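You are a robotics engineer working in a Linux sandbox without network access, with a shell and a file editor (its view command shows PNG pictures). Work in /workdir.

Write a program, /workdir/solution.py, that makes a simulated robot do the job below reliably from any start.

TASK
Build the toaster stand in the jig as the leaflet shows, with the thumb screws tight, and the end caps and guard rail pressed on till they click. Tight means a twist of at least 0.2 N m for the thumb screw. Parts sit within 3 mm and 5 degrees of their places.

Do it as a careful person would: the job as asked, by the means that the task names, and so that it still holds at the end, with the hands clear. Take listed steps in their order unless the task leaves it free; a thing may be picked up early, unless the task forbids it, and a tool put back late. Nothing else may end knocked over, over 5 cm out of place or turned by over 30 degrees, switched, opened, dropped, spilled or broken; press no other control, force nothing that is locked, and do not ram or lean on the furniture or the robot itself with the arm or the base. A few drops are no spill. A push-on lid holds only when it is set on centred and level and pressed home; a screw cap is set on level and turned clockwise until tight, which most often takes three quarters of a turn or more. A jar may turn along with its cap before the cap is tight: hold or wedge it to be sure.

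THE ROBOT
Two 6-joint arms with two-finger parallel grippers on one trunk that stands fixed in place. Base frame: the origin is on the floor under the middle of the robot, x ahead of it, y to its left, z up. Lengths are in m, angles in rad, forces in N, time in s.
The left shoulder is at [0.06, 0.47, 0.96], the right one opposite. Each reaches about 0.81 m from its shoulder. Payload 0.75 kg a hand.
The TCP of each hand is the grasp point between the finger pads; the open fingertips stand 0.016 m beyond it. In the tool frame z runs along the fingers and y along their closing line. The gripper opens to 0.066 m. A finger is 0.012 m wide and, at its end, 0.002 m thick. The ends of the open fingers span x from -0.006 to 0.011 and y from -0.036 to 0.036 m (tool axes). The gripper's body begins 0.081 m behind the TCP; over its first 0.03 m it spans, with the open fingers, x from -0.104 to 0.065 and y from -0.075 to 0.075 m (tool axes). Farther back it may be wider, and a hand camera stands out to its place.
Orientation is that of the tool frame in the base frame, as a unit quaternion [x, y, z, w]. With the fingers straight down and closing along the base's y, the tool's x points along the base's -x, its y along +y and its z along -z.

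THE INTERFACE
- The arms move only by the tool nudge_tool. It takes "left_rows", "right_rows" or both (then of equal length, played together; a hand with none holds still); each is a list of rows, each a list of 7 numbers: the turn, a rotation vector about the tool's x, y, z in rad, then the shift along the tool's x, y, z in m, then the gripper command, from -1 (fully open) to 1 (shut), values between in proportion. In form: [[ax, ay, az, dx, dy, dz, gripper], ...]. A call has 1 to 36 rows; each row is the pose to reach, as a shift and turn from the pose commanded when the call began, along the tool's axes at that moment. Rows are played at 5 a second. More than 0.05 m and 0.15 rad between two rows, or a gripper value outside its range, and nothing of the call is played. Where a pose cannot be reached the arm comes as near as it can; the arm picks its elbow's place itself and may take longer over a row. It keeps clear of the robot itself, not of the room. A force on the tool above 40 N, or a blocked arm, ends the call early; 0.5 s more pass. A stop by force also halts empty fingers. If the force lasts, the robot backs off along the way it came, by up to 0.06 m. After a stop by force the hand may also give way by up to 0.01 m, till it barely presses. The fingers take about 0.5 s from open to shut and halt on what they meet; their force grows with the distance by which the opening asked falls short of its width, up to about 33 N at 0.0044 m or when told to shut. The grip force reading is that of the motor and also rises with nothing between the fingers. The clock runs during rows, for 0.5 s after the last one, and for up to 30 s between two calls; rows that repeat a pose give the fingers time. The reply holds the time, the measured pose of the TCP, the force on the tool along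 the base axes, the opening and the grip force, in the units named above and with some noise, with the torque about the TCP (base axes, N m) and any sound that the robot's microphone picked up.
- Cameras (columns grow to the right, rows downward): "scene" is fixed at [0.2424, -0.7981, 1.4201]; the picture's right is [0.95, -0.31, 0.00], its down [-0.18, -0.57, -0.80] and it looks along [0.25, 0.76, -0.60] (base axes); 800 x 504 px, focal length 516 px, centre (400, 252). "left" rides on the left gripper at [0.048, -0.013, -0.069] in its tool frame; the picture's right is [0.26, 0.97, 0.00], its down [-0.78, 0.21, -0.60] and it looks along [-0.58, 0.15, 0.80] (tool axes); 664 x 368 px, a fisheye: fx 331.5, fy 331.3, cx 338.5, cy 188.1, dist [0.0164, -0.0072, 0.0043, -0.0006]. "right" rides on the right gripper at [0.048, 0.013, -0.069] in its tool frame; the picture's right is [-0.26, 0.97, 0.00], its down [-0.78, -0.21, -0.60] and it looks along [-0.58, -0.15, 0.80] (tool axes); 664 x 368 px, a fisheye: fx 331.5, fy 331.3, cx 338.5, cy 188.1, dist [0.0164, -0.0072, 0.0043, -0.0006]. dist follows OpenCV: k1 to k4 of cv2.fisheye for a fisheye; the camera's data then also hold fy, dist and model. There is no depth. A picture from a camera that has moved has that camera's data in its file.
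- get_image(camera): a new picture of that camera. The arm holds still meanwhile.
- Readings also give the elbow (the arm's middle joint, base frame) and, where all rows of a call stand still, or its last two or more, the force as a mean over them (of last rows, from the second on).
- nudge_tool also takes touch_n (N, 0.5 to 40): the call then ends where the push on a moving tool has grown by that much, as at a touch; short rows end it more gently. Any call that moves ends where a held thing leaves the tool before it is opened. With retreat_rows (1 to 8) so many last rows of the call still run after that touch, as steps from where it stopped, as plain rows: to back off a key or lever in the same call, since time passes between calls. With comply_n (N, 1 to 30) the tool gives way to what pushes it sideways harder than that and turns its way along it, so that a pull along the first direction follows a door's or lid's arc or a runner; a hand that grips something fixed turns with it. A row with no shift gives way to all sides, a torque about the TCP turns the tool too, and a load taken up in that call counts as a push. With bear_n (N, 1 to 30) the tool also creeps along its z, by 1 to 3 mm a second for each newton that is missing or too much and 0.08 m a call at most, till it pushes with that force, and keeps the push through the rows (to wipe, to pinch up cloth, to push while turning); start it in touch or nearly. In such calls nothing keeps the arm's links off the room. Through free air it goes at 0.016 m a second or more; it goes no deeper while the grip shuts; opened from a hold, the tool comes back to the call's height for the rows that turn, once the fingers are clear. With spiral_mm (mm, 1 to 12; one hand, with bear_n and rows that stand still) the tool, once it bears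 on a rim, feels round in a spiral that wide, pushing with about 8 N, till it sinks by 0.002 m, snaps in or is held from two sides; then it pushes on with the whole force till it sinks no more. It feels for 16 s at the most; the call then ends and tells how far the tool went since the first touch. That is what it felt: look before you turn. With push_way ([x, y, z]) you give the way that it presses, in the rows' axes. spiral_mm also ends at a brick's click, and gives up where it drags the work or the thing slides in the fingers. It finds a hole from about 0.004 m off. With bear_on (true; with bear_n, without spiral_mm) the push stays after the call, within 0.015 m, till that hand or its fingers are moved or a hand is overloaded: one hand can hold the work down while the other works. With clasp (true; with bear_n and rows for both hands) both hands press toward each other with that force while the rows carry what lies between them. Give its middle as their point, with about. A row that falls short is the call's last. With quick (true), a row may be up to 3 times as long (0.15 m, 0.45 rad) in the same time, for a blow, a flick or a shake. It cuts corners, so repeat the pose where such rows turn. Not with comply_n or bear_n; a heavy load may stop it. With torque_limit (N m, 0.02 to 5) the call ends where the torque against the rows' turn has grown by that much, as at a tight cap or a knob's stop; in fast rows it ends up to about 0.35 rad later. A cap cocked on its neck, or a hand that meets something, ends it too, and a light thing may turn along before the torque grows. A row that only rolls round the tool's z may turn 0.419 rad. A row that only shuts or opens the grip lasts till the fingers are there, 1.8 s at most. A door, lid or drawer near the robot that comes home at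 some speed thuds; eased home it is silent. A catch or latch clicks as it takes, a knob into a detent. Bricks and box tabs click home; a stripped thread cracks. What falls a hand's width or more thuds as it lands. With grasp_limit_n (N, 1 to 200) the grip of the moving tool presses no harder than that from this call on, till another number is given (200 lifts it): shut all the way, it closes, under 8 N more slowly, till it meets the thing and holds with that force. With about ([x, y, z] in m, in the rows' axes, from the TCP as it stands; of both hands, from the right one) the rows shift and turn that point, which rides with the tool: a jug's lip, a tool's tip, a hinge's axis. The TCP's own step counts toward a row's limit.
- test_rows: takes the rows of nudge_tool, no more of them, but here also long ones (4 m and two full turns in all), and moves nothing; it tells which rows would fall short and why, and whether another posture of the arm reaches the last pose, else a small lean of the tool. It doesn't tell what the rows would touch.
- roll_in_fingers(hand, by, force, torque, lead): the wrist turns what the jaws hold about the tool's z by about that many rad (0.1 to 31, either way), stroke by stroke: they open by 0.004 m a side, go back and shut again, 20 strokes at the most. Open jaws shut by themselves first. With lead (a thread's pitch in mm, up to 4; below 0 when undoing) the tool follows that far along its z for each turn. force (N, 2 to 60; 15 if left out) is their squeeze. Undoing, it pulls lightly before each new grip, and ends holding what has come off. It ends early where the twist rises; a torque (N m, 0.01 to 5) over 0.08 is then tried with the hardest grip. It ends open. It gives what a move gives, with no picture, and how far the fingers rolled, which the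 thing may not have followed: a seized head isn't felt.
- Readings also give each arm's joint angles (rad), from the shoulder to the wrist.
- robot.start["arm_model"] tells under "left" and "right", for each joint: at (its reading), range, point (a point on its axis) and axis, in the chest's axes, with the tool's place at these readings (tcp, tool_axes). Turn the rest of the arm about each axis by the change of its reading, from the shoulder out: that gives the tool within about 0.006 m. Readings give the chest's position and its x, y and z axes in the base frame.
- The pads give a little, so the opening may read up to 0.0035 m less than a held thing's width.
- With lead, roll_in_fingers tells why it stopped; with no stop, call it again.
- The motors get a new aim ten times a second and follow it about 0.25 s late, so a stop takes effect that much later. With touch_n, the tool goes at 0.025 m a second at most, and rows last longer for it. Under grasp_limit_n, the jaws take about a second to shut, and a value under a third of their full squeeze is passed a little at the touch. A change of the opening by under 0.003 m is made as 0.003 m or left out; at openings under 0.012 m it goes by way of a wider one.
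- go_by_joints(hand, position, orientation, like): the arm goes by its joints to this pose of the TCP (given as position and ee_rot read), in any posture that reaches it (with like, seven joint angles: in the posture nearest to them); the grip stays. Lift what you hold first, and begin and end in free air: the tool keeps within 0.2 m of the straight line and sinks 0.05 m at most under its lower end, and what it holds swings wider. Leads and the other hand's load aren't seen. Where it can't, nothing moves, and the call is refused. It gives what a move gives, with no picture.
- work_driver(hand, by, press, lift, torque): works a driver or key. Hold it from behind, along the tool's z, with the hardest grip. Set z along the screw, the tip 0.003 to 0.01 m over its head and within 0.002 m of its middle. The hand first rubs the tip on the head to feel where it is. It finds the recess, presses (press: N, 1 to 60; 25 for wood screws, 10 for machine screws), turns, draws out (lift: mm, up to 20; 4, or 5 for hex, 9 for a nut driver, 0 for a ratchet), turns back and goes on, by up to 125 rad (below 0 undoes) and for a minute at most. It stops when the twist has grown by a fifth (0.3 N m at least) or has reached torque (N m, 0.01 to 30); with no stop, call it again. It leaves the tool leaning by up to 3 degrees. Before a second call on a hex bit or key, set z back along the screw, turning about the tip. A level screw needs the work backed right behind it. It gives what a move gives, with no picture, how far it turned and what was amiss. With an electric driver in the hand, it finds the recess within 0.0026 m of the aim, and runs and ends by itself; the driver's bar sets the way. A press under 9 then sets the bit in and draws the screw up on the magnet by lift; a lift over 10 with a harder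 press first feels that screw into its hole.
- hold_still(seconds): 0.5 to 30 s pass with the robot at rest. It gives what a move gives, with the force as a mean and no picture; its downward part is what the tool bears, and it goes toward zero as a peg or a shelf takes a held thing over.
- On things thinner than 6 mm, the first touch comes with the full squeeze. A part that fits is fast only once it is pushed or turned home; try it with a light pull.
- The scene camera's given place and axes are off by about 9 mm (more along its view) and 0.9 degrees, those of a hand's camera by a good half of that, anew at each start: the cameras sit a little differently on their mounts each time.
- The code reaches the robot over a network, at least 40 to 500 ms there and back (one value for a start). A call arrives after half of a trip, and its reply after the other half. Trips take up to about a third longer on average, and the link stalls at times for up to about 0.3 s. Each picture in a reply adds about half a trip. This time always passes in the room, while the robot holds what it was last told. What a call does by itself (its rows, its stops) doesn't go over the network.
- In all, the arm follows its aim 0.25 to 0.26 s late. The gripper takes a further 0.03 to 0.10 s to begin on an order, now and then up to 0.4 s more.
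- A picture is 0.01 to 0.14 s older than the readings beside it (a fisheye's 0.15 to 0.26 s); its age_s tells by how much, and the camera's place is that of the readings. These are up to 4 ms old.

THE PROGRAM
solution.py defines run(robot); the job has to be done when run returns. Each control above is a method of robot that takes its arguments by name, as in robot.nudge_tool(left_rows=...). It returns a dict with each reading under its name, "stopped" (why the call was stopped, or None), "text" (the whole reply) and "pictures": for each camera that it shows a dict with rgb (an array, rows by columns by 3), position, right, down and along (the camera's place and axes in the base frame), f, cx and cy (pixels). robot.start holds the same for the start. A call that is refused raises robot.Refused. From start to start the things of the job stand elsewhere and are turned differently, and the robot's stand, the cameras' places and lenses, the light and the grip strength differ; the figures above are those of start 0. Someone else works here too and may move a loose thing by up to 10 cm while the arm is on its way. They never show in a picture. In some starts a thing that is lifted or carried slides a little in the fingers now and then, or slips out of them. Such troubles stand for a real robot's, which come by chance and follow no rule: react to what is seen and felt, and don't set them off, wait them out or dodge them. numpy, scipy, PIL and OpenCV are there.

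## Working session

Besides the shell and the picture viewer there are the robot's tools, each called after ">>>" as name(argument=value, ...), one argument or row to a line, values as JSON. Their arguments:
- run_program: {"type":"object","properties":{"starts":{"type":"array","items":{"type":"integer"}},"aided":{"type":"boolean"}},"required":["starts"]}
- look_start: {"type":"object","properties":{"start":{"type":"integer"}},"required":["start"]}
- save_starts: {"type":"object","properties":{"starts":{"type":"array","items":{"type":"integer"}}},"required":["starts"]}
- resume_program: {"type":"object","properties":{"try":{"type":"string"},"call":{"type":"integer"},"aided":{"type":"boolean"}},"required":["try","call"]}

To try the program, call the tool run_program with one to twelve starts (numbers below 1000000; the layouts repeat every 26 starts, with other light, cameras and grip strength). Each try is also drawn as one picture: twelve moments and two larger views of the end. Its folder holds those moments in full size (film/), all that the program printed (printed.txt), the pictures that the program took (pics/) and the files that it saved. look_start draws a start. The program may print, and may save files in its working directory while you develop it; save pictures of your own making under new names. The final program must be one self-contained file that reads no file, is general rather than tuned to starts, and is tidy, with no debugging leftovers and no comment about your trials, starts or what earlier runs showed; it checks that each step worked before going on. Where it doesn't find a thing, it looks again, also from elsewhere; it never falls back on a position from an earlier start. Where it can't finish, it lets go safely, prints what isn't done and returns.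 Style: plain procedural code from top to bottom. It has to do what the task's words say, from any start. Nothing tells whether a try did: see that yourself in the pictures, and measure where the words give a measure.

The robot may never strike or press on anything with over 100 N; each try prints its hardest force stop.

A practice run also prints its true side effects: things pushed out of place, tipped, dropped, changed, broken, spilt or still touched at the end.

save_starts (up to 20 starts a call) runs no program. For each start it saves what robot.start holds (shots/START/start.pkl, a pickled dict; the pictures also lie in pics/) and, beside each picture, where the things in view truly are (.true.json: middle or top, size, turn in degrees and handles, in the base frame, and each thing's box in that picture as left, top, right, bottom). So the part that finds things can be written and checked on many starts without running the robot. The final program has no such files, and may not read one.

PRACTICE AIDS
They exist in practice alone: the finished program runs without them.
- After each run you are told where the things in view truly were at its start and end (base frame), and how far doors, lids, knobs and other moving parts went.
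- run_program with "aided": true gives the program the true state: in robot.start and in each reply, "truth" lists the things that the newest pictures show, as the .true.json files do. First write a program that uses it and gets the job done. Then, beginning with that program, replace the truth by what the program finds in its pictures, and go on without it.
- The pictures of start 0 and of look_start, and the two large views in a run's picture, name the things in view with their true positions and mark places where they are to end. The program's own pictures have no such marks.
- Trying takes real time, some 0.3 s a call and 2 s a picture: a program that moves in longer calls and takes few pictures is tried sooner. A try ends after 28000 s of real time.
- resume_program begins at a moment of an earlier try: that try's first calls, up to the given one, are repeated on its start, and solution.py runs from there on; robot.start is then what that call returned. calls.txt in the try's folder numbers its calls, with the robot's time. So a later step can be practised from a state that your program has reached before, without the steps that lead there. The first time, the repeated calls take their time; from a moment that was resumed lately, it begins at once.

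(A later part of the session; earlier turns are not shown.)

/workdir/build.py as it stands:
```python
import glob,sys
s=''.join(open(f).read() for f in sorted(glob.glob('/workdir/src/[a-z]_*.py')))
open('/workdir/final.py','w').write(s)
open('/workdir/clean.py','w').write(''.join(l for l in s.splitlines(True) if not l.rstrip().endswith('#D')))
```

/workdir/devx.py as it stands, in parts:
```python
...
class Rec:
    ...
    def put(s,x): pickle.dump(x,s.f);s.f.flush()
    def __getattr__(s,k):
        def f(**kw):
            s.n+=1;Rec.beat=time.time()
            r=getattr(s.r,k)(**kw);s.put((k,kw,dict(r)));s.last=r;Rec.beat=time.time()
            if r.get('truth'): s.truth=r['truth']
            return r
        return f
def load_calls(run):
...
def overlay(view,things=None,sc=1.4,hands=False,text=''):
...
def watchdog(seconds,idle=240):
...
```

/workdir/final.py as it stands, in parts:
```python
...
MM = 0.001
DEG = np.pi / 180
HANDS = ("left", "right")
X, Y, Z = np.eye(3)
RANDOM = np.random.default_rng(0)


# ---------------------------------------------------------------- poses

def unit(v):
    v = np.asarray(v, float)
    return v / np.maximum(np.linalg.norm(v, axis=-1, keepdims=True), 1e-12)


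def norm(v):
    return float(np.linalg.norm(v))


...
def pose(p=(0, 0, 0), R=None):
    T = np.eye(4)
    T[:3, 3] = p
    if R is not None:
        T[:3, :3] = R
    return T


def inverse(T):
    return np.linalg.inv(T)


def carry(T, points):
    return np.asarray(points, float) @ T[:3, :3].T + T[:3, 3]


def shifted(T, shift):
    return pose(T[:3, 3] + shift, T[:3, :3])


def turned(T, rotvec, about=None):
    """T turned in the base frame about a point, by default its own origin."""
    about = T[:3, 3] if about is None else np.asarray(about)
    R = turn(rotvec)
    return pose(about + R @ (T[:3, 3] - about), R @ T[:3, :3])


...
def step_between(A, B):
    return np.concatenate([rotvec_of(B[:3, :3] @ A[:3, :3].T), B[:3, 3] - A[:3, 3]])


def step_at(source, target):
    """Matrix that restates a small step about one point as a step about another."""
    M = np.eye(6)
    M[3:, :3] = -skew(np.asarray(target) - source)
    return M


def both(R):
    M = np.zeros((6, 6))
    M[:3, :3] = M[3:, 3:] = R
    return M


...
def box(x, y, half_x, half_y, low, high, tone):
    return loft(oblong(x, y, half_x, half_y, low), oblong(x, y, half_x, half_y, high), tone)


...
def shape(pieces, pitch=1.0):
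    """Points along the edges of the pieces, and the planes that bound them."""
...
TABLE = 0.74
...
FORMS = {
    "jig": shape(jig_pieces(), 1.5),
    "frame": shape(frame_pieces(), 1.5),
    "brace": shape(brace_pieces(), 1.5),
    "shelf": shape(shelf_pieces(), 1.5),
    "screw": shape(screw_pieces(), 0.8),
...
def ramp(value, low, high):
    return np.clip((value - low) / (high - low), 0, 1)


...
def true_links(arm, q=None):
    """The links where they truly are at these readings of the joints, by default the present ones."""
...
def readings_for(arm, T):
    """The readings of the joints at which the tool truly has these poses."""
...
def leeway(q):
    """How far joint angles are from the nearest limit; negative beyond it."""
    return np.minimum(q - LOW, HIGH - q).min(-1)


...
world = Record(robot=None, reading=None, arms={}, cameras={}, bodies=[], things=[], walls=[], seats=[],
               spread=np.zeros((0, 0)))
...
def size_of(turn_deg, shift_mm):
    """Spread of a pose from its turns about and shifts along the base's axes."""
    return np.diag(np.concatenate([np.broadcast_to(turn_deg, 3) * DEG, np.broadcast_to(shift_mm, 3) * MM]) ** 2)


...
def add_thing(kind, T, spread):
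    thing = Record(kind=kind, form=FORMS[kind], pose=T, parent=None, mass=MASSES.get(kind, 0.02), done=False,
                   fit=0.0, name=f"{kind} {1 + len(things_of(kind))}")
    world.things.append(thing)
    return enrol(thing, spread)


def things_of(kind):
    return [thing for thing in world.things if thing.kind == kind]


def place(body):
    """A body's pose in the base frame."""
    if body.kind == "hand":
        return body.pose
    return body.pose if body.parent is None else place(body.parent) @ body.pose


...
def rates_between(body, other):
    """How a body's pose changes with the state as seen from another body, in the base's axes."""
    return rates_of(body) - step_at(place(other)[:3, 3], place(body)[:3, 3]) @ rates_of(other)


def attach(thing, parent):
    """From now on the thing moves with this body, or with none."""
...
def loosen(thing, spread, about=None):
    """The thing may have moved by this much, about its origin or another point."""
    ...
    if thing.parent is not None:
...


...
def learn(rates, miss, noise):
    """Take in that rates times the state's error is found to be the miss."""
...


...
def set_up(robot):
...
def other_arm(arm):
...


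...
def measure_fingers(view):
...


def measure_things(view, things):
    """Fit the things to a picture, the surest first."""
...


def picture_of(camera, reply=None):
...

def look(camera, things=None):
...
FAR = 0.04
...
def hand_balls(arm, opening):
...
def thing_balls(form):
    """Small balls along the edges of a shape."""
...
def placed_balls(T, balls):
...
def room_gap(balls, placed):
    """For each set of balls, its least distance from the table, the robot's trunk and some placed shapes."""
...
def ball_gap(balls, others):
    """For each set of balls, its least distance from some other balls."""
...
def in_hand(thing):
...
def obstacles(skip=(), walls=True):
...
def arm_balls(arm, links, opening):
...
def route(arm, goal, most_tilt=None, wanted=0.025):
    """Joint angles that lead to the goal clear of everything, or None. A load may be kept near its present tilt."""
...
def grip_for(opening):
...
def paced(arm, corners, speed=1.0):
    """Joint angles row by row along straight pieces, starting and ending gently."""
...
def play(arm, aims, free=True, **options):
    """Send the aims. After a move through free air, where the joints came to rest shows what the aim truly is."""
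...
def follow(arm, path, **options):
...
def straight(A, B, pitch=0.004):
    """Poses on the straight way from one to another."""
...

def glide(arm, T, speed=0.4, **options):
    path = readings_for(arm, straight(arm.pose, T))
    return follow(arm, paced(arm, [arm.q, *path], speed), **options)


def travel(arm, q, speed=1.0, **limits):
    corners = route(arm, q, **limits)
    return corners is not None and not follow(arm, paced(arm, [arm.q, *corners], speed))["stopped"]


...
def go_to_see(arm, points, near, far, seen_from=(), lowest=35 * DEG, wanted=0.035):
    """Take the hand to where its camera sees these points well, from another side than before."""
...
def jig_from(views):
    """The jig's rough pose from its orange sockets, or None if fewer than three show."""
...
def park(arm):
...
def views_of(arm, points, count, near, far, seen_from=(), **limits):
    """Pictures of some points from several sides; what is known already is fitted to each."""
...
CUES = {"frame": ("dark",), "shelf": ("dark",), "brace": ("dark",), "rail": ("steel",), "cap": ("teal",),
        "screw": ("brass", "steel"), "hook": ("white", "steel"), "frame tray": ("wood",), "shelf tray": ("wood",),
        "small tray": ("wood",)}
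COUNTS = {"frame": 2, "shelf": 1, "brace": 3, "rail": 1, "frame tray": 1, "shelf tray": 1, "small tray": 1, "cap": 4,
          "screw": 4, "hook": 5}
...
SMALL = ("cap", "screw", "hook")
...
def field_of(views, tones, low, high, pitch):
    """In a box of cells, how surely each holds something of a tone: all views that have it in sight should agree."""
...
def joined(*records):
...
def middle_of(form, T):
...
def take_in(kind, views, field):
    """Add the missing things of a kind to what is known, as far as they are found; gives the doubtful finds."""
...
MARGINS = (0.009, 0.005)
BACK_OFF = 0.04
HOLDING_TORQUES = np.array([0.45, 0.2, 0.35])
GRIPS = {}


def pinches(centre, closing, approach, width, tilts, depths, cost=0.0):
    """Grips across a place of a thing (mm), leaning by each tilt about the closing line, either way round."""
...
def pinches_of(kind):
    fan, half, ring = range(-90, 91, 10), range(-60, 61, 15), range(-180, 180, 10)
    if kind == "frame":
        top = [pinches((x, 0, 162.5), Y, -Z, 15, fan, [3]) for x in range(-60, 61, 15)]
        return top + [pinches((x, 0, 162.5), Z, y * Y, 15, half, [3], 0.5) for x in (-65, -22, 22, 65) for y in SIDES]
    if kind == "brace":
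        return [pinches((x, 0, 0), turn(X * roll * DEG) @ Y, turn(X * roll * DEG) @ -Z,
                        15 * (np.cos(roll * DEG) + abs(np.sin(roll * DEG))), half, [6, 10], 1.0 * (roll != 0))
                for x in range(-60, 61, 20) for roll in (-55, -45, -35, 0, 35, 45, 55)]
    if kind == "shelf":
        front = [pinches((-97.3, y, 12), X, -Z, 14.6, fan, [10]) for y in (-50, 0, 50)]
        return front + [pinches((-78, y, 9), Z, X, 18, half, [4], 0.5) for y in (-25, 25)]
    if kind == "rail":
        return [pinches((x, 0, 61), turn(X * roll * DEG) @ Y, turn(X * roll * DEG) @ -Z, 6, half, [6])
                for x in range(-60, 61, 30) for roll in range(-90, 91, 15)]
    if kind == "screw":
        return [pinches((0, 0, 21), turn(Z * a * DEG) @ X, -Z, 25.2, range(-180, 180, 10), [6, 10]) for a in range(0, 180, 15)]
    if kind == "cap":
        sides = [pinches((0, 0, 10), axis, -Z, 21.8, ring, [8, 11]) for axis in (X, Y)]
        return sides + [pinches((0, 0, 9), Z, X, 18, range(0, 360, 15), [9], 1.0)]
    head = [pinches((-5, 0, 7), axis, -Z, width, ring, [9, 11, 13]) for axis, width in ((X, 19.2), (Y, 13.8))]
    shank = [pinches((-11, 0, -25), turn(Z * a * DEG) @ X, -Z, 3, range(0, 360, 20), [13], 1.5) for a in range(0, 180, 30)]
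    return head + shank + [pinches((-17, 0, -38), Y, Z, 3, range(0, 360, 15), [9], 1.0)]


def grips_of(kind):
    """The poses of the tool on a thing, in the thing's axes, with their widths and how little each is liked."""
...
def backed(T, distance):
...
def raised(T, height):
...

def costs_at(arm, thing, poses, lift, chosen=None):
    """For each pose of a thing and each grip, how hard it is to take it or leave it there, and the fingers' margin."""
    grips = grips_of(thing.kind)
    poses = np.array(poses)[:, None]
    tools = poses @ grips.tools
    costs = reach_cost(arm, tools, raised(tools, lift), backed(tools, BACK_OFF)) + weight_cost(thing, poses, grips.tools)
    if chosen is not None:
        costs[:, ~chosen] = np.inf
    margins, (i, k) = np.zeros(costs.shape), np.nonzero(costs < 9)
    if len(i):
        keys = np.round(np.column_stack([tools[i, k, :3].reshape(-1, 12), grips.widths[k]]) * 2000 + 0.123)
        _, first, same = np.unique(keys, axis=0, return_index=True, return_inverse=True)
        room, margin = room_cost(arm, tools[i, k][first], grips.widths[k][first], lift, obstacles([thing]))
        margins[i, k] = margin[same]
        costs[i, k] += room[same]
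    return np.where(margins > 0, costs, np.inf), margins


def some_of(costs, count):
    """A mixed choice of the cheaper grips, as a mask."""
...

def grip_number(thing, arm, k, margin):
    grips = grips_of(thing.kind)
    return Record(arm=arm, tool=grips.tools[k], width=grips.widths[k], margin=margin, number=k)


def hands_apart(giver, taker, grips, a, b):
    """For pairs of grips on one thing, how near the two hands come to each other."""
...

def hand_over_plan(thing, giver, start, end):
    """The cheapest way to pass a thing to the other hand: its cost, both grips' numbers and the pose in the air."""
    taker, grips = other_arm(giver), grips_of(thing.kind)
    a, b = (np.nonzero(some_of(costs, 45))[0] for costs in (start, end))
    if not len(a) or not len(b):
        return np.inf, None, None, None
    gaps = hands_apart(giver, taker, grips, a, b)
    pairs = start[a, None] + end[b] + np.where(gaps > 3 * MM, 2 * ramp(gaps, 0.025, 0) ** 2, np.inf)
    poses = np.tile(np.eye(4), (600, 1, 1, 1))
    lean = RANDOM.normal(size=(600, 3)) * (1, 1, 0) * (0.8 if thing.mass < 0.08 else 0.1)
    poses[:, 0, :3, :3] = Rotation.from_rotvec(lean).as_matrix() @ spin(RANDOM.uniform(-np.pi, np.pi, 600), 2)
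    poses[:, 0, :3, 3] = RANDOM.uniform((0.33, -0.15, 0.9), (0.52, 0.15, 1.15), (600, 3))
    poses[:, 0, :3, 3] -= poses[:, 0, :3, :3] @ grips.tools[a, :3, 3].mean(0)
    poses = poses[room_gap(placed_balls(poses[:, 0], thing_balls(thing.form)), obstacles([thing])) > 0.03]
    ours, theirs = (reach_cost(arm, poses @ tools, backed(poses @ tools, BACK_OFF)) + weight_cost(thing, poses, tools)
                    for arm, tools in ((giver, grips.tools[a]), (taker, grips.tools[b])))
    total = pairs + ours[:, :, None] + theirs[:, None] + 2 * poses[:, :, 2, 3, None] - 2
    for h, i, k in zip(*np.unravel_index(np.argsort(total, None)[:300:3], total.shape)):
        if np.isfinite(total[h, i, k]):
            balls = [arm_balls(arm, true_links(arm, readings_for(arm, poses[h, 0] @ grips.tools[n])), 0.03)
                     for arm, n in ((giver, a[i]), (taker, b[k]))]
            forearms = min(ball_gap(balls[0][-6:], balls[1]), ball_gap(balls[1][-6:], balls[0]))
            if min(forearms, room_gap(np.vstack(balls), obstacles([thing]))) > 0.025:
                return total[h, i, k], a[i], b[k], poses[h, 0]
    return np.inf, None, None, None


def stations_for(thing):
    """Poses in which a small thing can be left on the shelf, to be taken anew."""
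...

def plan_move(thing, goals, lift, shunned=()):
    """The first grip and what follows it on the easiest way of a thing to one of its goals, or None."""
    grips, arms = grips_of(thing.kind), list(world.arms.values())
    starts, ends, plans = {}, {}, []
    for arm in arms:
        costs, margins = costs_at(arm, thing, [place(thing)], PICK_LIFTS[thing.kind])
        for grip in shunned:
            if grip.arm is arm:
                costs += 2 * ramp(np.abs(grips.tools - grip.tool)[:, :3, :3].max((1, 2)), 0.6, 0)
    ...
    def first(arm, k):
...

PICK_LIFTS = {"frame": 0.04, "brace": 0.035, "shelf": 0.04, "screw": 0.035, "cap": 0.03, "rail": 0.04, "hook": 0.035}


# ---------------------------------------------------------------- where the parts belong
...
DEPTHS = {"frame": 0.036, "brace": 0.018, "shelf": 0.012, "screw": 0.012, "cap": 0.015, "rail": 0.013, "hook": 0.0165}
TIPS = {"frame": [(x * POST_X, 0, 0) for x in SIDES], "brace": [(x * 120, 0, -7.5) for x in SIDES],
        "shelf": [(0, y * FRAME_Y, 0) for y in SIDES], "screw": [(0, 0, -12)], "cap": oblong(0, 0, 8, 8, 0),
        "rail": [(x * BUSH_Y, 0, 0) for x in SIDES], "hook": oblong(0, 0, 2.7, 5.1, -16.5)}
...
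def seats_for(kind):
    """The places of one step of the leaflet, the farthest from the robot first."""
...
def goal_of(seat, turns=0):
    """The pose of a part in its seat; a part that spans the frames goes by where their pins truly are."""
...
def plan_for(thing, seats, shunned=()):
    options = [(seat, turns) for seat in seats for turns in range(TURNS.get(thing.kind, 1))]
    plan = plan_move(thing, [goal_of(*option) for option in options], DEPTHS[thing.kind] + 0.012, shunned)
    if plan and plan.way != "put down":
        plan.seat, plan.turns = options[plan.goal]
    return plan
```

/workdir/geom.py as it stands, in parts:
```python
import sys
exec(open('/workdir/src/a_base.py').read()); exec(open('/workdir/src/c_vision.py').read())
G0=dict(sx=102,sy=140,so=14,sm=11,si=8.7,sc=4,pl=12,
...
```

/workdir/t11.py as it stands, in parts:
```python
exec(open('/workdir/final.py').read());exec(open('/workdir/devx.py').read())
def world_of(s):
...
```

```bash
cd /workdir && python - <<'E'
p='src/g_move.py';s=open(p).read()
old=s[s.index('def glide('):s.index('def travel(')]
new='''def glide(arm, *poses, speed=0.4, start=None, **options):
    """Move the tool in straight lines through the poses; False if the move was stopped."""
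    corners = [arm.pose if start is None else start, *poses]
    path = [paced(arm, readings_for(arm, [A, *straight(A, B)]), speed) for A, B in zip(corners, poses)]
    return not follow(arm, np.vstack(path), **options)["stopped"]


def set_grip(arm, grip):
    arm.grip = grip
    play(arm, np.array([arm.aim]), free=False)


def off_target(arm, target, points, way):
    """How far some points of the tool are from where the target wants them: across a way at most, and along it."""
    miss = carry(arm.pose, points) - carry(target, points)
    along = miss @ way
    return np.linalg.norm(miss - along[:, None] * way, axis=1).max(), along.mean()


def bring(arm, target, points, way, tolerance, tries=4):
    """Come to a pose along a way, again and again until some points of the tool are near enough to their places."""
    for attempt in range(tries):
        run_up = [shifted(target, -0.004 * way)] if attempt or abs(off_target(arm, target, points, way)[1]) < 0.003 else []
        if not glide(arm, *run_up, target):
            return False
        across, along = off_target(arm, target, points, way)
        trace("bring", across / MM, along / MM)  #D
        if across < tolerance * (1 + 0.2 * attempt) and abs(along) < 2 * MM:
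            break
    return True


'''
s=s.replace(old,new)
s=s.replace('''    corners = route(arm, q, **limits)
''','''    corners = route(arm, q, **limits)
    if corners is None: trace("no route")  #D
''')
open(p,'w').write(s)

p='src/j_grasp.py';s=open(p).read()
s=s.replace('''pinches((-97.3, y, 12), X, -Z, 14.6, fan, [10]) for y in (-50, 0, 50)]''','''pinches((-97.3, y, z), X, -Z, 14.6, fan, [9], 0.1 * (z - 13)) for y in (-50, 0, 50) for z in (13, 14, 15)]''')
s=s.replace('''def costs_at(arm, thing, poses, lift, chosen=None):''','''def costs_at(arm, thing, grips, poses, lift, chosen=None):''').replace('''    grips = grips_of(thing.kind)
    poses = np.array(poses)[:, None]''','''    poses = np.array(poses)[:, None]''')
s=s.replace('''def grip_number(thing, arm, k, margin):
    grips = grips_of(thing.kind)
    return Record(arm=arm, tool=grips.tools[k], width=grips.widths[k], margin=margin, number=k)


''','')
s=s.replace('''def hand_over_plan(thing, giver, start, end):''','''def hand_over_plan(thing, grips, giver, start, end):''').replace('''    taker, grips = other_arm(giver), grips_of(thing.kind)
''','''    taker = other_arm(giver)
''')
s=s[:s.index('def plan_move')]+'''def plan_move(thing, goals, shunned=()):
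    """The next leg of the easiest way of a thing to one of its goals, or None: two grips and what lies between."""
    grips, arms, holder = grips_of(thing.kind), list(world.arms.values()), in_hand(thing)
    if holder:
        grips = joined(Record(tools=inverse(thing.pose)[None], widths=[holder.width], costs=[holder.grip_cost]), grips)
    starts, ends, plans = {}, {}, []
    for arm in arms:
        if holder:
            costs = np.where((np.arange(len(grips.costs)) == 0) & (arm is holder), 0, np.inf)[None]
            margins = np.full(costs.shape, MARGINS[-1])
        else:
            costs, margins = costs_at(arm, thing, grips, [place(thing)], PICK_LIFTS[thing.kind])
        for grip in shunned:
            costs += 2 * ramp(np.abs(grips.tools - grip.tool)[:, :3, :3].max((1, 2)), 0.6, 0) * (grip.arm is arm and not holder)
        starts[arm.name] = Record(costs=costs[0] + grips.costs, margins=margins[0])
        costs, margins = costs_at(arm, thing, grips, goals, DEPTHS[thing.kind] + 0.012)
        ends[arm.name] = Record(costs=costs.min(0) + 2 * grips.costs, goals=costs.argmin(0), margins=margins)

    def grip(arm, k, margin):
        return Record(arm=arm, tool=grips.tools[k], width=grips.widths[k], cost=grips.costs[k], margin=margin)

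    def add_plan(way, cost, arm, k, last_arm, last, between=None, margin=None):
        goal = ends[last_arm.name].goals[last]
        plans.append(Record(way=way, cost=cost, first=grip(arm, k, starts[arm.name].margins[k]), between=between, goal=goal,
                            last=grip(last_arm, last, margin or ends[last_arm.name].margins[goal, last])))

    def good_enough():
        return min(plan.cost for plan in plans) < 2.5 + 2 * bool(holder)

    for arm in arms:
        total = starts[arm.name].costs + ends[arm.name].costs - grips.costs
        add_plan("direct", total.min(), arm, total.argmin(), arm, total.argmin())
    for arm in [] if good_enough() else arms:
        cost, a, b, T = hand_over_plan(thing, grips, arm, starts[arm.name].costs, ends[other_arm(arm).name].costs)
        if T is not None:
            add_plan("hand over", cost + (3 if thing.kind in SMALL else 1.5), arm, a, other_arm(arm), b, T)
    stations = [] if good_enough() else stations_for(thing)
    if stations:
        onward = np.min([(costs_at(arm, thing, grips, stations, 0.03, some_of(ends[arm.name].costs, 25))[0]
                          + ends[arm.name].costs).min(1) for arm in arms], 0)
        stations = [stations[k] for k in np.argsort(onward)[:30]]
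        for arm in arms:
            costs, margins = costs_at(arm, thing, grips, stations, 0.03, some_of(starts[arm.name].costs, 40))
            total = 0.5 * costs + starts[arm.name].costs + np.sort(onward)[:30, None]
            s, k = np.unravel_index(total.argmin(), total.shape)
            add_plan("put down", total[s, k] + 1, arm, k, arm, k, stations[s], margins[s, k])
    best = min(plans, key=lambda plan: plan.cost)
    return best if np.isfinite(best.cost) else None
'''
s=s.replace('''GRIPS = {}
''','''PICK_LIFTS = {"frame": 0.04, "brace": 0.035, "shelf": 0.04, "screw": 0.035, "cap": 0.03, "rail": 0.04, "hook": 0.035}
GRIPS = {}
''')
open(p,'w').write(s)
p='src/k_seats.py';s=open(p).read()
s=s.replace(', DEPTHS[thing.kind] + 0.012, shunned)',', shunned)')
open(p,'w').write(s)
p='src/a_base.py';s=open(p).read()
s=s.replace('''RANDOM = np.random.default_rng(0)
''','''RANDOM = np.random.default_rng(0)
def trace(*a): pass  #D
def mark_point(*a): pass  #D
''')
open(p,'w').write(s)
E
cat > src/l_hands.py <<'E'


# ---------------------------------------------------------------- taking and leaving

def landmarks():
    return [thing for thing in world.things if thing.kind not in SMALL and not in_hand(thing)]


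def look_at(camera, *things):
    """Take a picture and fit the large things and these to it; gives the view."""
    return look(camera, [*(other for other in landmarks() if not any(other is thing for thing in things)), *things])


def shows(view, thing, least_fit=0.55):
    fit, count = view.fits[thing.name]
    return fit >= least_fit and count >= 12


def doubt_between(thing, other, points):
    """How unsure the places of some of a thing's points are, sideways, as seen from another body."""
    T, rates = place(thing), rates_between(thing, other)
    sideways = [(step_at(T[:3, 3], point) @ rates)[3:5] for point in carry(T, points)]
    return max(np.sqrt(np.linalg.eigvalsh(J @ world.spread @ J.T)[-1]) for J in sideways)


def unsettle(thing, turn_deg, shift_mm):
    """A thing at rest may have been pushed about a little."""
    loosen(thing, size_of((0.15 * turn_deg, 0.15 * turn_deg, turn_deg), (shift_mm, shift_mm, 0.15 * shift_mm)),
           middle_of(thing.form, place(thing)))


def let_slip(thing, turn_deg, shift_mm):
    """A held thing may have turned about the closing line and slid between the pads."""
    tool = place(thing.parent)
    spread = size_of((0.4 * turn_deg, turn_deg, 0.4 * turn_deg), (shift_mm, 0.3 * shift_mm, shift_mm))
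    loosen(thing, both(tool[:3, :3]) @ spread @ both(tool[:3, :3]).T, carry(tool, (0.003, 0, 0.006)))


def clear_away(arm):
    """Get an idle arm out of the way."""
    if not arm.held:
        park(arm)


def go_to(arm, T, speed=1.0, **limits):
    """Travel to a pose; if the other arm is in the way, it makes room."""
    q = readings_for(arm, T)
    if leeway(q) < -0.05:
        return False
    other = other_arm(arm)
    if not other.held and ball_gap(arm_balls(arm, true_links(arm, q), 0.05), arm_balls(other, true_links(other), 0.05)) < FAR:
        park(other)
    if travel(arm, q, speed, **limits):
        return True
    clear_away(other)
    return travel(arm, q, speed, **{**limits, "wanted": 0.012})


def holds(arm):
    return arm.opening > 0.6 * arm.width - 2.5 * MM and not arm.opening > 1.45 * arm.width + 3 * MM


def close_on(thing, grip):
    """Go for a thing and shut the fingers on it; gives what went wrong, or None."""
    arm, pads = grip.arm, [(0.003, 0, 0.008)]
    arm.grip = grip_for(grip.width + 2 * grip.margin)
    if not go_to(arm, backed(place(thing) @ grip.tool, BACK_OFF)):
        return "no way there"
    if in_hand(thing):
        let_slip(thing, 1.5, 1.5)
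    else:
        unsettle(thing, 1.5 if thing.kind in SMALL else 0.4, 1.5)
    view = look_at(arm.name, thing)
    trace("pre-grasp", thing.name, view.fits[thing.name], snap(view))  #D
    if not shows(view, thing) and view.fits[thing.name][1] >= 12:
        return "not there"
    for back, tolerance in ((0.02, 1.5 * MM), (0, 1.2 * MM)):
        target = backed(place(thing) @ grip.tool, back)
        if not bring(arm, target, pads, target[:3, 2], tolerance, 3):
            break
        if back:
            view = look_at(arm.name, thing)
            trace("near", view.fits[thing.name], snap(view))  #D
    else:
        set_grip(arm, 1.0)
        arm.width, arm.grip_cost = grip.width, grip.cost
        trace("shut", arm.opening / MM, "of", grip.width / MM)  #D
        if holds(arm):
            return None
    let_go(arm, grip.width + 2 * grip.margin)
    return "missed"


def note_held(arm, thing, grip):
    """The fingers have drawn the thing between them."""
    attach(thing, arm)
    arm.held, wanted = thing, inverse(grip.tool)
    let_slip(thing, 1.5, 1)
    pad = np.array([0.003, 0, 0.006])
    step = step_at(thing.pose[:3, 3], pad) @ step_between(thing.pose, wanted)
    rates = np.zeros((3, len(world.spread)))
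    rates[:, thing.slot] = step_at(thing.pose[:3, 3], pad)[[0, 2, 4]]
    world.spread[thing.slot, thing.slot] += np.diag([step[0], 0, step[2], 0, step[4], 0]) ** 2
    learn(rates, step[[0, 2, 4]], np.diag([1.5 * DEG, 1.5 * DEG, 0.5 * MM]) ** 2)


def let_go(arm, opening, parent=None, spread=None):
    """Open the fingers and back off along them."""
    thing = arm.held
    if thing:
        attach(thing, parent)
        loosen(thing, size_of(1.5, 1.5) if spread is None else spread, middle_of(thing.form, place(thing)))
    arm.held = None
    set_grip(arm, grip_for(opening))
    glide(arm, backed(arm.pose, BACK_OFF))


def way_out(thing):
    """The first shift that lifts a thing most freely from among the others."""
    ways = [Z] + [unit((np.cos(a), np.sin(a), rise)) for rise in (2, 0.8) for a in np.arange(8) * np.pi / 4]
    arm, placed = in_hand(thing), obstacles([thing])
    balls = np.vstack([placed_balls(place(thing), thing_balls(thing.form)), placed_balls(arm.pose, hand_balls(arm, arm.opening))])
    before = room_gap(balls[:, None], placed)
    steps = np.linspace(0.15, 1, 7) * PICK_LIFTS[thing.kind]
    rubbing = [np.maximum(np.minimum(before, 2 * MM) - room_gap((balls + np.append(way, 0) * steps[:, None, None])[:, :, None], placed),
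                          0).max(1).sum() + 0.01 * (1 - way[2]) for way in ways]
    return ways[int(np.argmin(rubbing))] * PICK_LIFTS[thing.kind] if thing.kind in ("hook", "screw") else Z * PICK_LIFTS[thing.kind]


def see_held(arm):
    """Find how the held thing sits in the fingers."""
    for turn_deg, shift_mm in ((1.5, 1.5), (6, 5)):
        let_slip(arm.held, turn_deg, shift_mm)
        view = look_at(arm.name, arm.held)
        trace("held", view.fits[arm.held.name], in_hand_text(arm), snap(view))  #D
        if shows(view, arm.held) or view.fits[arm.held.name][1] < 12:
            return True
    return False


def pick_up(thing, grip):
    """Gives what went wrong, or None."""
    arm = grip.arm
    trouble = close_on(thing, grip)
    if trouble:
        return trouble
    thing.home = place(thing)
    note_held(arm, thing, grip)
    glide(arm, shifted(arm.pose, way_out(thing)), speed=0.25)
    trace("lifted", arm.opening / MM, "miss", arm.miss * 1000)  #D
    for other in world.things:
        if not other.done and other is not thing and norm(middle_of(other.form, place(other)) - thing.home[:3, 3]) < 0.2:
            unsettle(other, 0.3, 0.7)
    if not holds(arm):
        let_go(arm, grip.width + 2 * grip.margin)
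        return "lost"
    see_held(arm)
    return None


def carry_to(arm, T):
    """Carry the held thing to a pose; a heavy one goes slowly and nearly level."""
    heavy = arm.held.mass > 0.15
    limits = {"most_tilt": 25 * DEG} if heavy else {}
    return go_to(arm, T @ inverse(arm.held.pose), 0.6 if heavy else 0.9, **limits) and holds(arm)


def pass_over(thing, plan):
    """Pass a thing from one hand to the other in the air; gives what went wrong, or None."""
    giver, taker = plan.first.arm, plan.last.arm
    if not carry_to(giver, plan.between):
        return "no way there"
    see_held(giver)
    grip = Record(**{**vars(plan.last), "margin": MARGINS[thing.kind in SMALL]})
    trouble = close_on(thing, grip)
    if trouble:
        return trouble
    giver.held = None
    set_grip(giver, grip_for(giver.width + 2 * grip.margin))
    note_held(taker, thing, grip)
    glide(giver, backed(giver.pose, BACK_OFF))
    park(giver)
    see_held(taker)
    return None


def put_down(arm, T, margin):
    """Leave the held thing at rest in a pose; gives what went wrong, or None."""
    thing = arm.held
    if not carry_to(arm, raised(T, 0.03)):
        return "no way there"
    see_held(arm)
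    bring(arm, raised(T, 0.008) @ inverse(thing.pose), thing.pose[None, :3, 3], -Z, 2 * MM, 2)
    glide(arm, raised(T, -0.001) @ inverse(thing.pose), free=False)
    let_go(arm, arm.width + 2 * margin, spread=size_of(4, 2))
    return None


# ---------------------------------------------------------------- fitting a part into its seat

def gauge(arm, seat, least):
    """Look, also with the other hand, until it is sure enough how the held part stands to its seat."""
    thing, other, eyes = arm.held, other_arm(arm), []
    tips = np.multiply(TIPS[thing.kind], MM)
    see_held(arm)
    for count in range(3):
        trace("doubt", doubt_between(thing, seat.base, tips) / MM)  #D
        if count >= least and doubt_between(thing, seat.base, tips) < 0.6 * MM:
            break
        points = np.vstack([carry(place(thing), tips), carry(raised(goal_of(seat), DEPTHS[thing.kind]), tips)])
        near, far = (0.1, 0.22) if thing.kind in SMALL else (0.2, 0.38)
        if go_to_see(other, points, near, far, eyes, 10 * DEG):
            view = look_at(other.name, thing)
            trace("observer", view.fits[thing.name], view.fits[seat.base.name], in_hand_text(arm), snap(view))  #D
            eyes.append(view.pose[:3, 3])


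def height_over(thing, goal):
    tips = np.multiply(TIPS[thing.kind], MM)
    return carry(inverse(goal) @ place(thing), tips)[:, 2].mean() - tips[:, 2].mean()


def wiggle(arm, target, radius, twist=0.0):
    """Go round a pose in a widening and narrowing spiral."""
    size = np.sin(np.linspace(0.25, 1, 24) * np.pi)
    around = np.arange(24) * np.pi / 4
    poses = [turned(shifted(target, radius * s * np.array([np.cos(a), np.sin(a), 0])), twist * s * np.sin(0.6 * a) * Z)
             for s, a in zip(size, around)]
    follow(arm, readings_for(arm, poses), free=False)


def sink(arm, seat, turns):
    """Lower the held part into its seat; False if it stays on top."""
    thing, depth = arm.held, DEPTHS[seat.kind]
    goal = goal_of(seat, turns)
    tips = carry(thing.pose, np.multiply(TIPS[thing.kind], MM))

    def tool_at(height):
        return raised(goal, height) @ inverse(thing.pose)

    bring(arm, tool_at(depth + 0.004), tips, -Z, 0.9 * MM, 5)
    height = depth + 0.004
    while height > SUNK[seat.kind]:
        lower = max(height - (0.01 if height > depth else 0.008), SUNK[seat.kind])
        glide(arm, tool_at(lower), start=tool_at(height), speed=0.15, free=False)
        height = lower
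        trace("sink", height / MM, "is", height_over(thing, goal) / MM, off_target(arm, tool_at(height), tips, -Z)[0] / MM, arm.opening / MM)  #D
        for radius in (2.5 * MM, 4.5 * MM, None):
            if height_over(thing, goal) < max(height, 0) + 3 * MM:
                break
            if radius is None:
                return False
            wiggle(arm, tool_at(height), radius, 0.3 * radius / max(np.ptp(tips, axis=0).max() / 2, 0.02))
            trace("wiggled", height_over(thing, goal) / MM)  #D
    return True


SUNK = {"frame": -0.003, "brace": -0.003, "shelf": -0.003, "screw": 0.003, "cap": 0.002, "rail": 0.002, "hook": -0.002}


def mount(plan):
    """Bring the held part into its seat and leave it there; gives what went wrong, or None."""
    arm, seat = plan.last.arm, plan.seat
    thing, hover = arm.held, DEPTHS[seat.kind] + 0.012
    if not carry_to(arm, raised(goal_of(seat, plan.turns), hover)):
        return "no way there"
    mark_point("hover")  #D
    for attempt in range(4):
        gauge(arm, seat, 1 if attempt or thing.kind not in SMALL else 0)
        if sink(arm, seat, plan.turns):
            break
        glide(arm, raised(goal_of(seat, plan.turns), hover) @ inverse(thing.pose), free=False)
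        if not holds(arm):
            return "lost"
    else:
        return "stuck"
    glide(arm, arm.pose, free=False)
    let_go(arm, arm.width + 2 * plan.last.margin, seat.base)
    view = look_at(arm.name, thing)
    trace("left", view.fits[thing.name], step_between(goal_of(seat, plan.turns), place(thing)) * np.repeat([1 / DEG, 1 / MM], 3), snap(view))  #D
    seat.thing, thing.done = thing, True
    return None
E
cat > src/m_job.py <<'E'


# ---------------------------------------------------------------- the job

def first_look():
    """Find the jig in the pictures of the start."""
    views = [picture_of(camera, world.robot.start) for camera in ("scene", *HANDS)]
    for view in views[1:]:
        measure_fingers(view)
    jig = add_thing("jig", jig_from(views), size_of((0.02, 0.02, 4), (20, 20, 0.1)))
    for view in views * 2:
        measure_things(view, [jig])
    return jig


def search_in(kinds, views, low, high, pitch):
    tones = sorted({tone for kind in kinds for tone in CUES[kind]})
    field = field_of(views, tones, low, high, pitch)
    return {kind: take_in(kind, views, field) for kind in kinds}


def survey():
    """Look the table over, first from high above, and find the parts and their trays."""
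    jig = first_look()
    J, views = jig.pose.copy(), []
    leaflet = (shape([box(300, 0, 140, 260, 0, 330, "plain")]), J)
    world.walls = [leaflet, (shape([box(0, 0, 400, 900, 0, 230, "plain")]), J)]
    park(world.arms["left"])
    for arm in reversed(world.arms.values()):
        views += views_of(arm, carry(J, (-0.03, 0, 0.02)), 2, 0.3, 0.42, lowest=50 * DEG)
        views += views_of(arm, carry(J, (-0.09, -0.36 * arm.sign, 0.06)), 3, 0.3, 0.42, lowest=50 * DEG)
        park(arm)
    views.append(look("scene"))
    for view in views:
        measure_things(view, [jig])
    for kinds, top in ((("shelf", "frame", "brace"), 0.22), (("frame tray", "shelf tray", "small tray"), 0.07), (("rail",), 0.08)):
        search_in(kinds, views, (0.22, J[1, 3] - 0.62, TABLE + 0.002), J[:3, 3] + (0.17, 0.62, top), 0.005)
    world.walls = [leaflet, (shape([box(-200, 0, 100, 220, 0, 65, "plain")]), J)]
    close = []
    for arm in reversed(world.arms.values()):
        close += views_of(arm, carry(J, (-0.2, -0.09 * arm.sign, 0.02)), 3, 0.19, 0.26, lowest=55 * DEG)
        park(arm)
    for kinds in (("cap", "screw"), ("hook",)):
        search_in(kinds, close + views[:-1], J[:3, 3] + (-0.31, -0.25, 0.002), J[:3, 3] + (-0.06, 0.25, 0.09), 0.0025)
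    world.walls = [leaflet]


def fit_one(kind, seats):
    """Get one more part of a kind into one of these seats."""
    thing, shunned = None, []
    for _ in range(6):
        mark_point(kind)  #D
        held = [arm.held for arm in world.arms.values() if arm.held]
        plans = [(plan_for(each, seats, shunned), each) for each in held or things_of(kind) if not each.done]
        plans = [(plan, each) for plan, each in plans if plan]
        if not plans:
            trace("no plan")  #D
            return False
        plan, thing = min(plans, key=lambda pair: pair[0].cost)
        trace("PLAN", thing.name, plan_text(thing, plan))  #D
        if not in_hand(thing):
            trouble = pick_up(thing, plan.first)
        elif plan.way == "hand over":
            trouble = pass_over(thing, plan)
        elif plan.way == "put down":
            trouble = put_down(plan.first.arm, plan.between, plan.last.margin)
        else:
            trouble = mount(plan)
        if trouble:
            trace("TROUBLE", trouble)  #D
            return False
        if thing.done:
            return True
    return False


def build(last=None):
    for kind in DEPTHS:
        if not any(seat.kind == kind for seat in world.seats):
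            world.seats += seats_for(kind)
        for _ in range(COUNTS[kind]):
            free = [seat for seat in world.seats if seat.kind == kind and not seat.thing]
            if free and not fit_one(kind, free if kind == "hook" else free[:1]):
                return
        if kind == last: return  #D
E
cat >> devx.py <<'E'

# ---- logging, snapshots, checkpoints
import os
def _f(x):
    if isinstance(x,(float,np.floating)): return '%.2f'%x if abs(x)<10 else '%.1f'%x
    if isinstance(x,np.ndarray): return '['+' '.join('%.1f'%v for v in x.ravel())+']'
    if isinstance(x,(tuple,list)): return '('+' '.join(map(_f,x))+')'
    return str(x)
T0=time.time();LOG=None
def trace(*a):
    global LOG
    if LOG is None: LOG=open('log.txt','w')
    r=world.robot;LOG.write('%d %.0f/%.0f %s\n'%(getattr(r,'n',0),time.time()-T0,time.process_time(),' '.join(map(_f,a))));LOG.flush()
def snap(view):
    n=getattr(world.robot,'n',0);os.makedirs('snap',exist_ok=True)
    cv2.imwrite('snap/%d.jpg'%n,overlay(view,text=str(n)),[cv2.IMWRITE_JPEG_QUALITY,88]);return ''
def in_hand_text(arm):
    t=arm.held;G=inverse(t.pose)
    if not hasattr(t,'G0') or t.G0[0] is not arm: t.G0=(arm,t.pose.copy())
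    s=step_at(t.G0[1][:3,3],np.array([.003,0,.006]))@step_between(t.G0[1],t.pose);return _f(np.r_[s[:3]/DEG,s[3:]/MM])+' op %.1f'%(arm.opening/MM)
def grip_text(g,P):
    T=P@g.tool;z=T[:3,2];return '%s t%.0f az%.0f m%.0f %s'%(g.arm.name[0],np.arccos(-z[2])/DEG,np.arctan2(z[1],z[0])/DEG,g.margin/MM,np.round(g.tool[:3,3]/MM).astype(int))
def plan_text(th,p):
    return '%s %.2f %s -> %s %s'%(p.way,p.cost,grip_text(p.first,place(th)),grip_text(p.last,p.between if p.way=='put down' else goal_of(p.seat,p.turns)),getattr(getattr(p,'seat',None),'name',''))
def _forms(): return {**{('F',k):v for k,v in FORMS.items()},('R',):world.robot}
def mark_point(label=''):
    r=world.robot
    if not isinstance(r,Rec): return
    ids={id(v):k for k,v in _forms().items()}
    class P(pickle.Pickler):
        def persistent_id(s,o): return ids.get(id(o))
    os.makedirs('ck',exist_ok=True);rd=world.reading;world.reading={k:v for k,v in rd.items() if k!='pictures'}
    with open('ck/%d.pkl'%r.n,'wb') as f: P(f).dump(vars(world))
    trace('CK',label)
def resume(robot,run,call):
    fs=_forms();fs[('R',)]=robot
    class U(pickle.Unpickler):
        def persistent_load(s,k): return fs[tuple(k)]
    vars(world).update(U(open(f'/workdir/runs/{run}/ck/{call}.pkl','rb')).load())
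    if robot is not None: robot.n=call
def DEBUG(kind,e,good): trace('find',kind,'*' if good else '-',middle_of(FORMS[kind],e.pose)*1000,'tilt',np.arccos(e.pose[2,2])/DEG,'fit',e.fit,'score',e.score)
E
python - <<'E'
p='/workdir/devx.py';s=open(p).read()
s=s.replace("""            r=getattr(s.r,k)(**kw);s.put((k,kw,dict(r)));s.last=r;Rec.beat=time.time()
""","""            r=getattr(s.r,k)(**kw);s.put((k,kw,dict(r)));s.last=r;Rec.beat=time.time()
            if r.get('stopped') or 'heard' in r.get('text',''): trace('!!',k,r.get('stopped'),[l for l in r['text'].split('\\n') if 'heard' in l])
""")
open(p,'w').write(s)
E
cat > solution.py <<'E'
exec(open('/workdir/final.py').read());exec(open('/workdir/devx.py').read())
def run(robot):
    watchdog(1500);robot=Rec(robot);set_up(robot)
    survey()
    build('shelf')
    mark_point('end')
E
cat > lg.py <<'E'
# lg.py RUN n1 n2 ... : sheet of snaps
import sys,cv2,numpy as np
ims=[cv2.imread(f'/workdir/runs/{sys.argv[1]}/snap/{n}.jpg') for n in sys.argv[2:]]
ims=[cv2.resize(i,(930,515)) for i in ims if i is not None]
if len(ims)>6: ims=[cv2.resize(i,(640,354),interpolation=cv2.INTER_AREA) for i in ims]
c=2 if len(ims)<=6 else 3
while len(ims)%c: ims.append(ims[0]*0)
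cv2.imwrite('/workdir/v/c.png',np.vstack([np.hstack(ims[i:i+c]) for i in range(0,len(ims),c)]))
E
python build.py; sed -i 's/^def desc.*$/desc=lambda th,g,P:grip_text(g,P)/; /T=P@g.tool;z=T/d' t11.py; sed -i '1a def trace(*a): pass' t11.py; python t11.py 9 -v | head -7; python t11.py 0 10 | cut -c1-100
```

```text
frame direct 2.47 r t90 az-91 m9 [ 62   3 162] -> r t90 az90 m9 [ 62   3 162] 0.6s
frame direct 0.01 r t20 az-1 m9 [  2   0 166] -> r t20 az0 m9 [  2   0 166] 0.2s
brace direct 5.84 r t35 az89 m5 [37 -6  8] -> r t35 az-0 m9 [37 -6  8] 0.8s
brace direct 2.97 r t30 az179 m9 [ 2  0 10] -> r t30 az90 m9 [ 2  0 10] 0.9s
brace direct 1.22 r t30 az179 m9 [-40   0   7] -> r t30 az90 m9 [-40   0   7] 0.7s
shelf direct 4.57 l t30 az1 m9 [-97  52  24] -> l t30 az-90 m9 [-97  52  24] 0.6s
screw direct 0.36 r t30 az90 m9 [ 0 -6 25] -> r t30 az60 m9 [ 0 -6 25] 1.7s
0 [603 -40]  frame: h2.1 d0.3 brace: XXX h4.9 h4.2 shelf: d5.0 screw: d0.7 d1.0 d0.3 d0.3 cap: d3.4 
10 [ 553 -240]  frame: d0.3 d0.0 brace: d1.1 d0.4 d0.6 shelf: d2.6 screw: d0.3 d0.3 d0.3 d0.3 cap: d
```

>>> run_program(
  starts=[10,9],
)

```text
start 10: the program ran to its end; ended at 261 s after 96 calls; force stops 0; side effects: none; picture: runs/012_start10/film.png
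truly, at the start (base frame, m): assembly jig middle [0.553, -0.24, 0.764], turned -90.0 degrees; side frame middle [0.468, -0.61, 0.851], turned 90.0 degrees; side frame middle [0.468, -0.675, 0.851], turned 90.0 degrees; cross brace middle [0.468, -0.468, 0.764], turned 0.0 degrees; cross brace middle [0.468, -0.512, 0.764], turned 0.0 degrees; cross brace middle [0.468, -0.556, 0.764], turned 0.0 degrees; steel shelf middle [0.473, 0.072, 0.77], turned 0.0 degrees; utensil hook middle [0.359, -0.227, 0.754], turned 81.0 degrees; utensil hook middle [0.368, -0.19, 0.784], turned -92.0 degrees; utensil hook middle [0.373, -0.102, 0.754], turned 161.0 degrees; utensil hook middle [0.368, -0.29, 0.784], turned -90.0 degrees; utensil hook middle [0.373, -0.403, 0.754], turned 101.0 degrees; guard rail middle [0.473, 0.215, 0.781], turned 0.0 degrees; thumb screw middle [0.308, -0.053, 0.749], turned 61.0 degrees; end cap middle [0.311, -0.272, 0.758], turned -90.0 degrees; thumb screw middle [0.285, -0.13, 0.758], turned -128.0 degrees
truly, at the end (base frame, m): assembly jig middle [0.553, -0.24, 0.764], turned -90.0 degrees; side frame middle [0.553, -0.11, 0.854], turned -90.0 degrees; side frame middle [0.553, -0.37, 0.854], turned 90.0 degrees; cross brace middle [0.468, -0.468, 0.764], turned 0.0 degrees; cross brace middle [0.468, -0.512, 0.764], turned 0.0 degrees; cross brace middle [0.468, -0.556, 0.764], turned 0.0 degrees; steel shelf middle [0.473, 0.072, 0.77], turned 0.0 degrees; utensil hook middle [0.359, -0.227, 0.754], turned 81.0 degrees; utensil hook middle [0.368, -0.19, 0.784], turned -92.0 degrees; utensil hook middle [0.373, -0.102, 0.754], turned 161.0 degrees; utensil hook middle [0.368, -0.29, 0.784], turned -90.0 degrees; utensil hook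 middle [0.373, -0.403, 0.754], turned 101.0 degrees; thumb screw middle [0.308, -0.053, 0.749], turned 61.0 degrees; end cap middle [0.311, -0.272, 0.758], turned -90.0 degrees; thumb screw middle [0.285, -0.13, 0.758], turned -128.0 degrees; end cap middle [0.311, -0.314, 0.758], turned -90.0 degrees

start 9: the program ran to its end; ended at 153 s after 49 calls; force stops 0; side effects: ts frame1 is still touched; picture: runs/012_start9/film.png
truly, at the start (base frame, m): assembly jig middle [0.553, -0.04, 0.764], turned -90.0 degrees; side frame middle [0.487, -0.409, 0.851], turned 89.0 degrees; side frame middle [0.486, -0.473, 0.851], turned 89.0 degrees; cross brace middle [0.491, -0.266, 0.764], turned -1.0 degrees; cross brace middle [0.49, -0.31, 0.764], turned -1.0 degrees; cross brace middle [0.488, -0.354, 0.764], turned -1.0 degrees; steel shelf middle [0.501, 0.269, 0.77], turned 1.0 degrees; utensil hook middle [0.378, 0.118, 0.754], turned 156.0 degrees; utensil hook middle [0.351, -0.17, 0.754], turned 92.0 degrees; utensil hook middle [0.337, -0.019, 0.755], turned -6.0 degrees; utensil hook middle [0.402, -0.038, 0.756], turned -165.0 degrees; utensil hook middle [0.361, -0.139, 0.784], turned -89.0 degrees; guard rail middle [0.499, 0.412, 0.781], turned 1.0 degrees; thumb screw middle [0.298, 0.113, 0.77], turned -89.0 degrees; end cap middle [0.302, -0.072, 0.758], turned -89.0 degrees; thumb screw middle [0.299, 0.067, 0.77], turned -89.0 degrees
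truly, at the end (base frame, m): assembly jig middle [0.553, -0.04, 0.764], turned -90.0 degrees; side frame middle [0.487, -0.409, 0.851], turned 89.0 degrees; side frame middle [0.487, -0.473, 0.894], turned 88.0 degrees; cross brace middle [0.491, -0.266, 0.764], turned -1.0 degrees; cross brace middle [0.49, -0.31, 0.764], turned -1.0 degrees; cross brace middle [0.489, -0.354, 0.764], turned -1.0 degrees; steel shelf middle [0.501, 0.269, 0.77], turned 1.0 degrees; utensil hook middle [0.378, 0.118, 0.754], turned 156.0 degrees; utensil hook middle [0.351, -0.17, 0.754], turned 92.0 degrees; utensil hook middle [0.337, -0.019, 0.755], turned -6.0 degrees; utensil hook middle [0.402, -0.038, 0.756], turned -165.0 degrees; utensil hook middle [0.361, -0.139, 0.784], turned -89.0 degrees; guard rail middle [0.499, 0.412, 0.781], turned 1.0 degrees; thumb screw middle [0.298, 0.113, 0.77], turned -89.0 degrees; end cap middle [0.302, -0.072, 0.758], turned -89.0 degrees; thumb screw middle [0.299, 0.067, 0.77], turned -89.0 degrees
```

```bash
cd /workdir && grep -v find runs/012_start10/log.txt; echo; grep -v find runs/012_start9/log.txt; head -5 runs/012_start10/calls.txt; tail -2 runs/012_start10/calls.txt
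```

```text
41 104/40 CK frame
41 105/41 PLAN frame 2 direct 0.31 r t20 az180 m9 [ 19   0 164] -> r t20 az0 m9 [ 19   0 164] left side frame
43 118/41 pre-grasp frame 2 (0.82 422) 
44 119/41 bring 0.44 0.53
45 120/41 near (0.81 432) 
46 121/41 bring 0.79 -0.66
47 122/41 shut 14.5 of 15.0
48 125/41 lifted 14.5 miss [-0.7 0.6 2.8 1.9 -0.1 -0.3]
49 126/42 held (0.78 165) [0.0 0.0 0.0 0.0 0.0 0.0] op 14.5 
49 126/42 CK frame
49 126/42 PLAN frame 2 direct 0.23 r t20 az179 m5 [ 20   0 163] -> r t20 az-1 m9 [ 20   0 163] left side frame
51 137/43 CK hover
52 138/43 held (0.83 106) [-0.1 0.2 0.4 -0.2 -0.1 0.8] op 14.5 
52 138/43 doubt 0.70
54 142/43 observer (0.80 354) (0.81 298) [-0.2 0.1 0.5 -0.6 -0.3 1.8] op 14.5 
54 142/43 doubt 0.50
55 144/43 bring 1.13 -0.63
56 145/43 bring 2.07 0.15
57 146/43 bring 0.68 1.44
58 148/43 sink 30.0 is 30.8 0.40 14.5
59 149/43 sink 22.0 is 24.1 0.77 14.5
60 151/43 sink 14.0 is 14.0 0.34 14.5
61 153/43 sink 6.00 is 6.56 0.49 14.5
62 154/43 sink -2.00 is 1.62 0.68 14.5
63 156/43 sink -3.00 is 1.58 1.12 14.5
67 161/43 left (0.82 333) [0.1 0.1 0.1 -0.3 0.5 1.4] 
67 161/43 CK frame
67 162/44 PLAN frame 1 direct 0.01 r t20 az1 m9 [  2   0 166] -> r t20 az0 m9 [  2   0 166] right side frame
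70 172/47 pre-grasp frame 1 (0.87 299) 
71 173/47 bring 0.92 -0.75
72 174/47 near (0.86 418) 
73 175/47 bring 0.84 0.24
74 176/47 shut 14.5 of 15.0
75 178/48 lifted 14.5 miss [0.1 1.2 1.1 -0.6 -2.4 7.6]
76 179/48 held (0.87 146) [0.0 0.0 0.0 0.0 0.0 0.0] op 14.5 
76 179/48 CK frame
76 180/48 PLAN frame 1 direct 0.00 r t20 az0 m5 [  1   0 166] -> r t20 az-0 m9 [  1   0 166] right side frame
77 186/49 CK hover
78 187/49 held (0.84 152) [-0.0 -0.0 -0.1 0.0 -0.0 0.0] op 14.5 
78 187/49 doubt 0.73
82 204/53 observer (0.73 413) (0.83 266) [0.0 0.0 -0.1 -0.0 0.0 0.0] op 14.5 
82 204/53 doubt 0.58
83 205/53 bring 1.40 0.01
84 207/53 bring 1.42 -0.35
85 208/53 bring 2.60 2.27
86 210/53 bring 0.60 -1.40
87 211/53 sink 30.0 is 30.4 0.89 14.5
88 213/53 sink 22.0 is 22.6 0.76 14.5
89 215/53 sink 14.0 is 14.6 0.89 14.5
90 217/53 sink 6.00 is 6.59 0.93 14.5
91 218/53 sink -2.00 is 0.73 1.93 14.5
92 220/53 sink -3.00 is 0.72 2.08 14.5
96 226/53 left (0.88 155) [0.5 0.1 0.1 0.1 1.0 0.3] 
96 226/53 CK brace
96 227/54 no plan
96 227/54 CK end

41 104/42 CK frame
41 105/43 PLAN frame 1 hand over 2.04 r t90 az58 m9 [-21  -4 162] -> l t30 az-0 m9 [ 19   0 164] left side frame
43 123/45 pre-grasp frame 1 (0.84 387) 
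44 124/45 bring 1.42 -0.43
45 125/45 near (0.78 487) 
46 126/45 bring 0.83 0.62
47 127/45 shut 14.7 of 15.0
48 129/45 lifted 14.9 miss [-0.4 -2.9 -2.1 7.7 2.4 4.7]
49 130/46 held (0.84 265) [0.0 0.0 0.0 0.0 0.0 0.0] op 14.9 
49 130/46 CK frame
49 131/46 PLAN frame 1 hand over 2.09 r t91 az58 m5 [-20  -4 163] -> l t30 az-0 m9 [ 19   0 164] left side frame
49 151/66 no route
49 170/85 no route
49 170/85 TROUBLE no way there
49 170/85 CK end
1 5.2 s nudge_tool
2 7.8 s nudge_tool
3 8.1 s get_image
4 13.7 s nudge_tool
5 14.1 s get_image
95 260.6 s nudge_tool
96 261.0 s get_image
```

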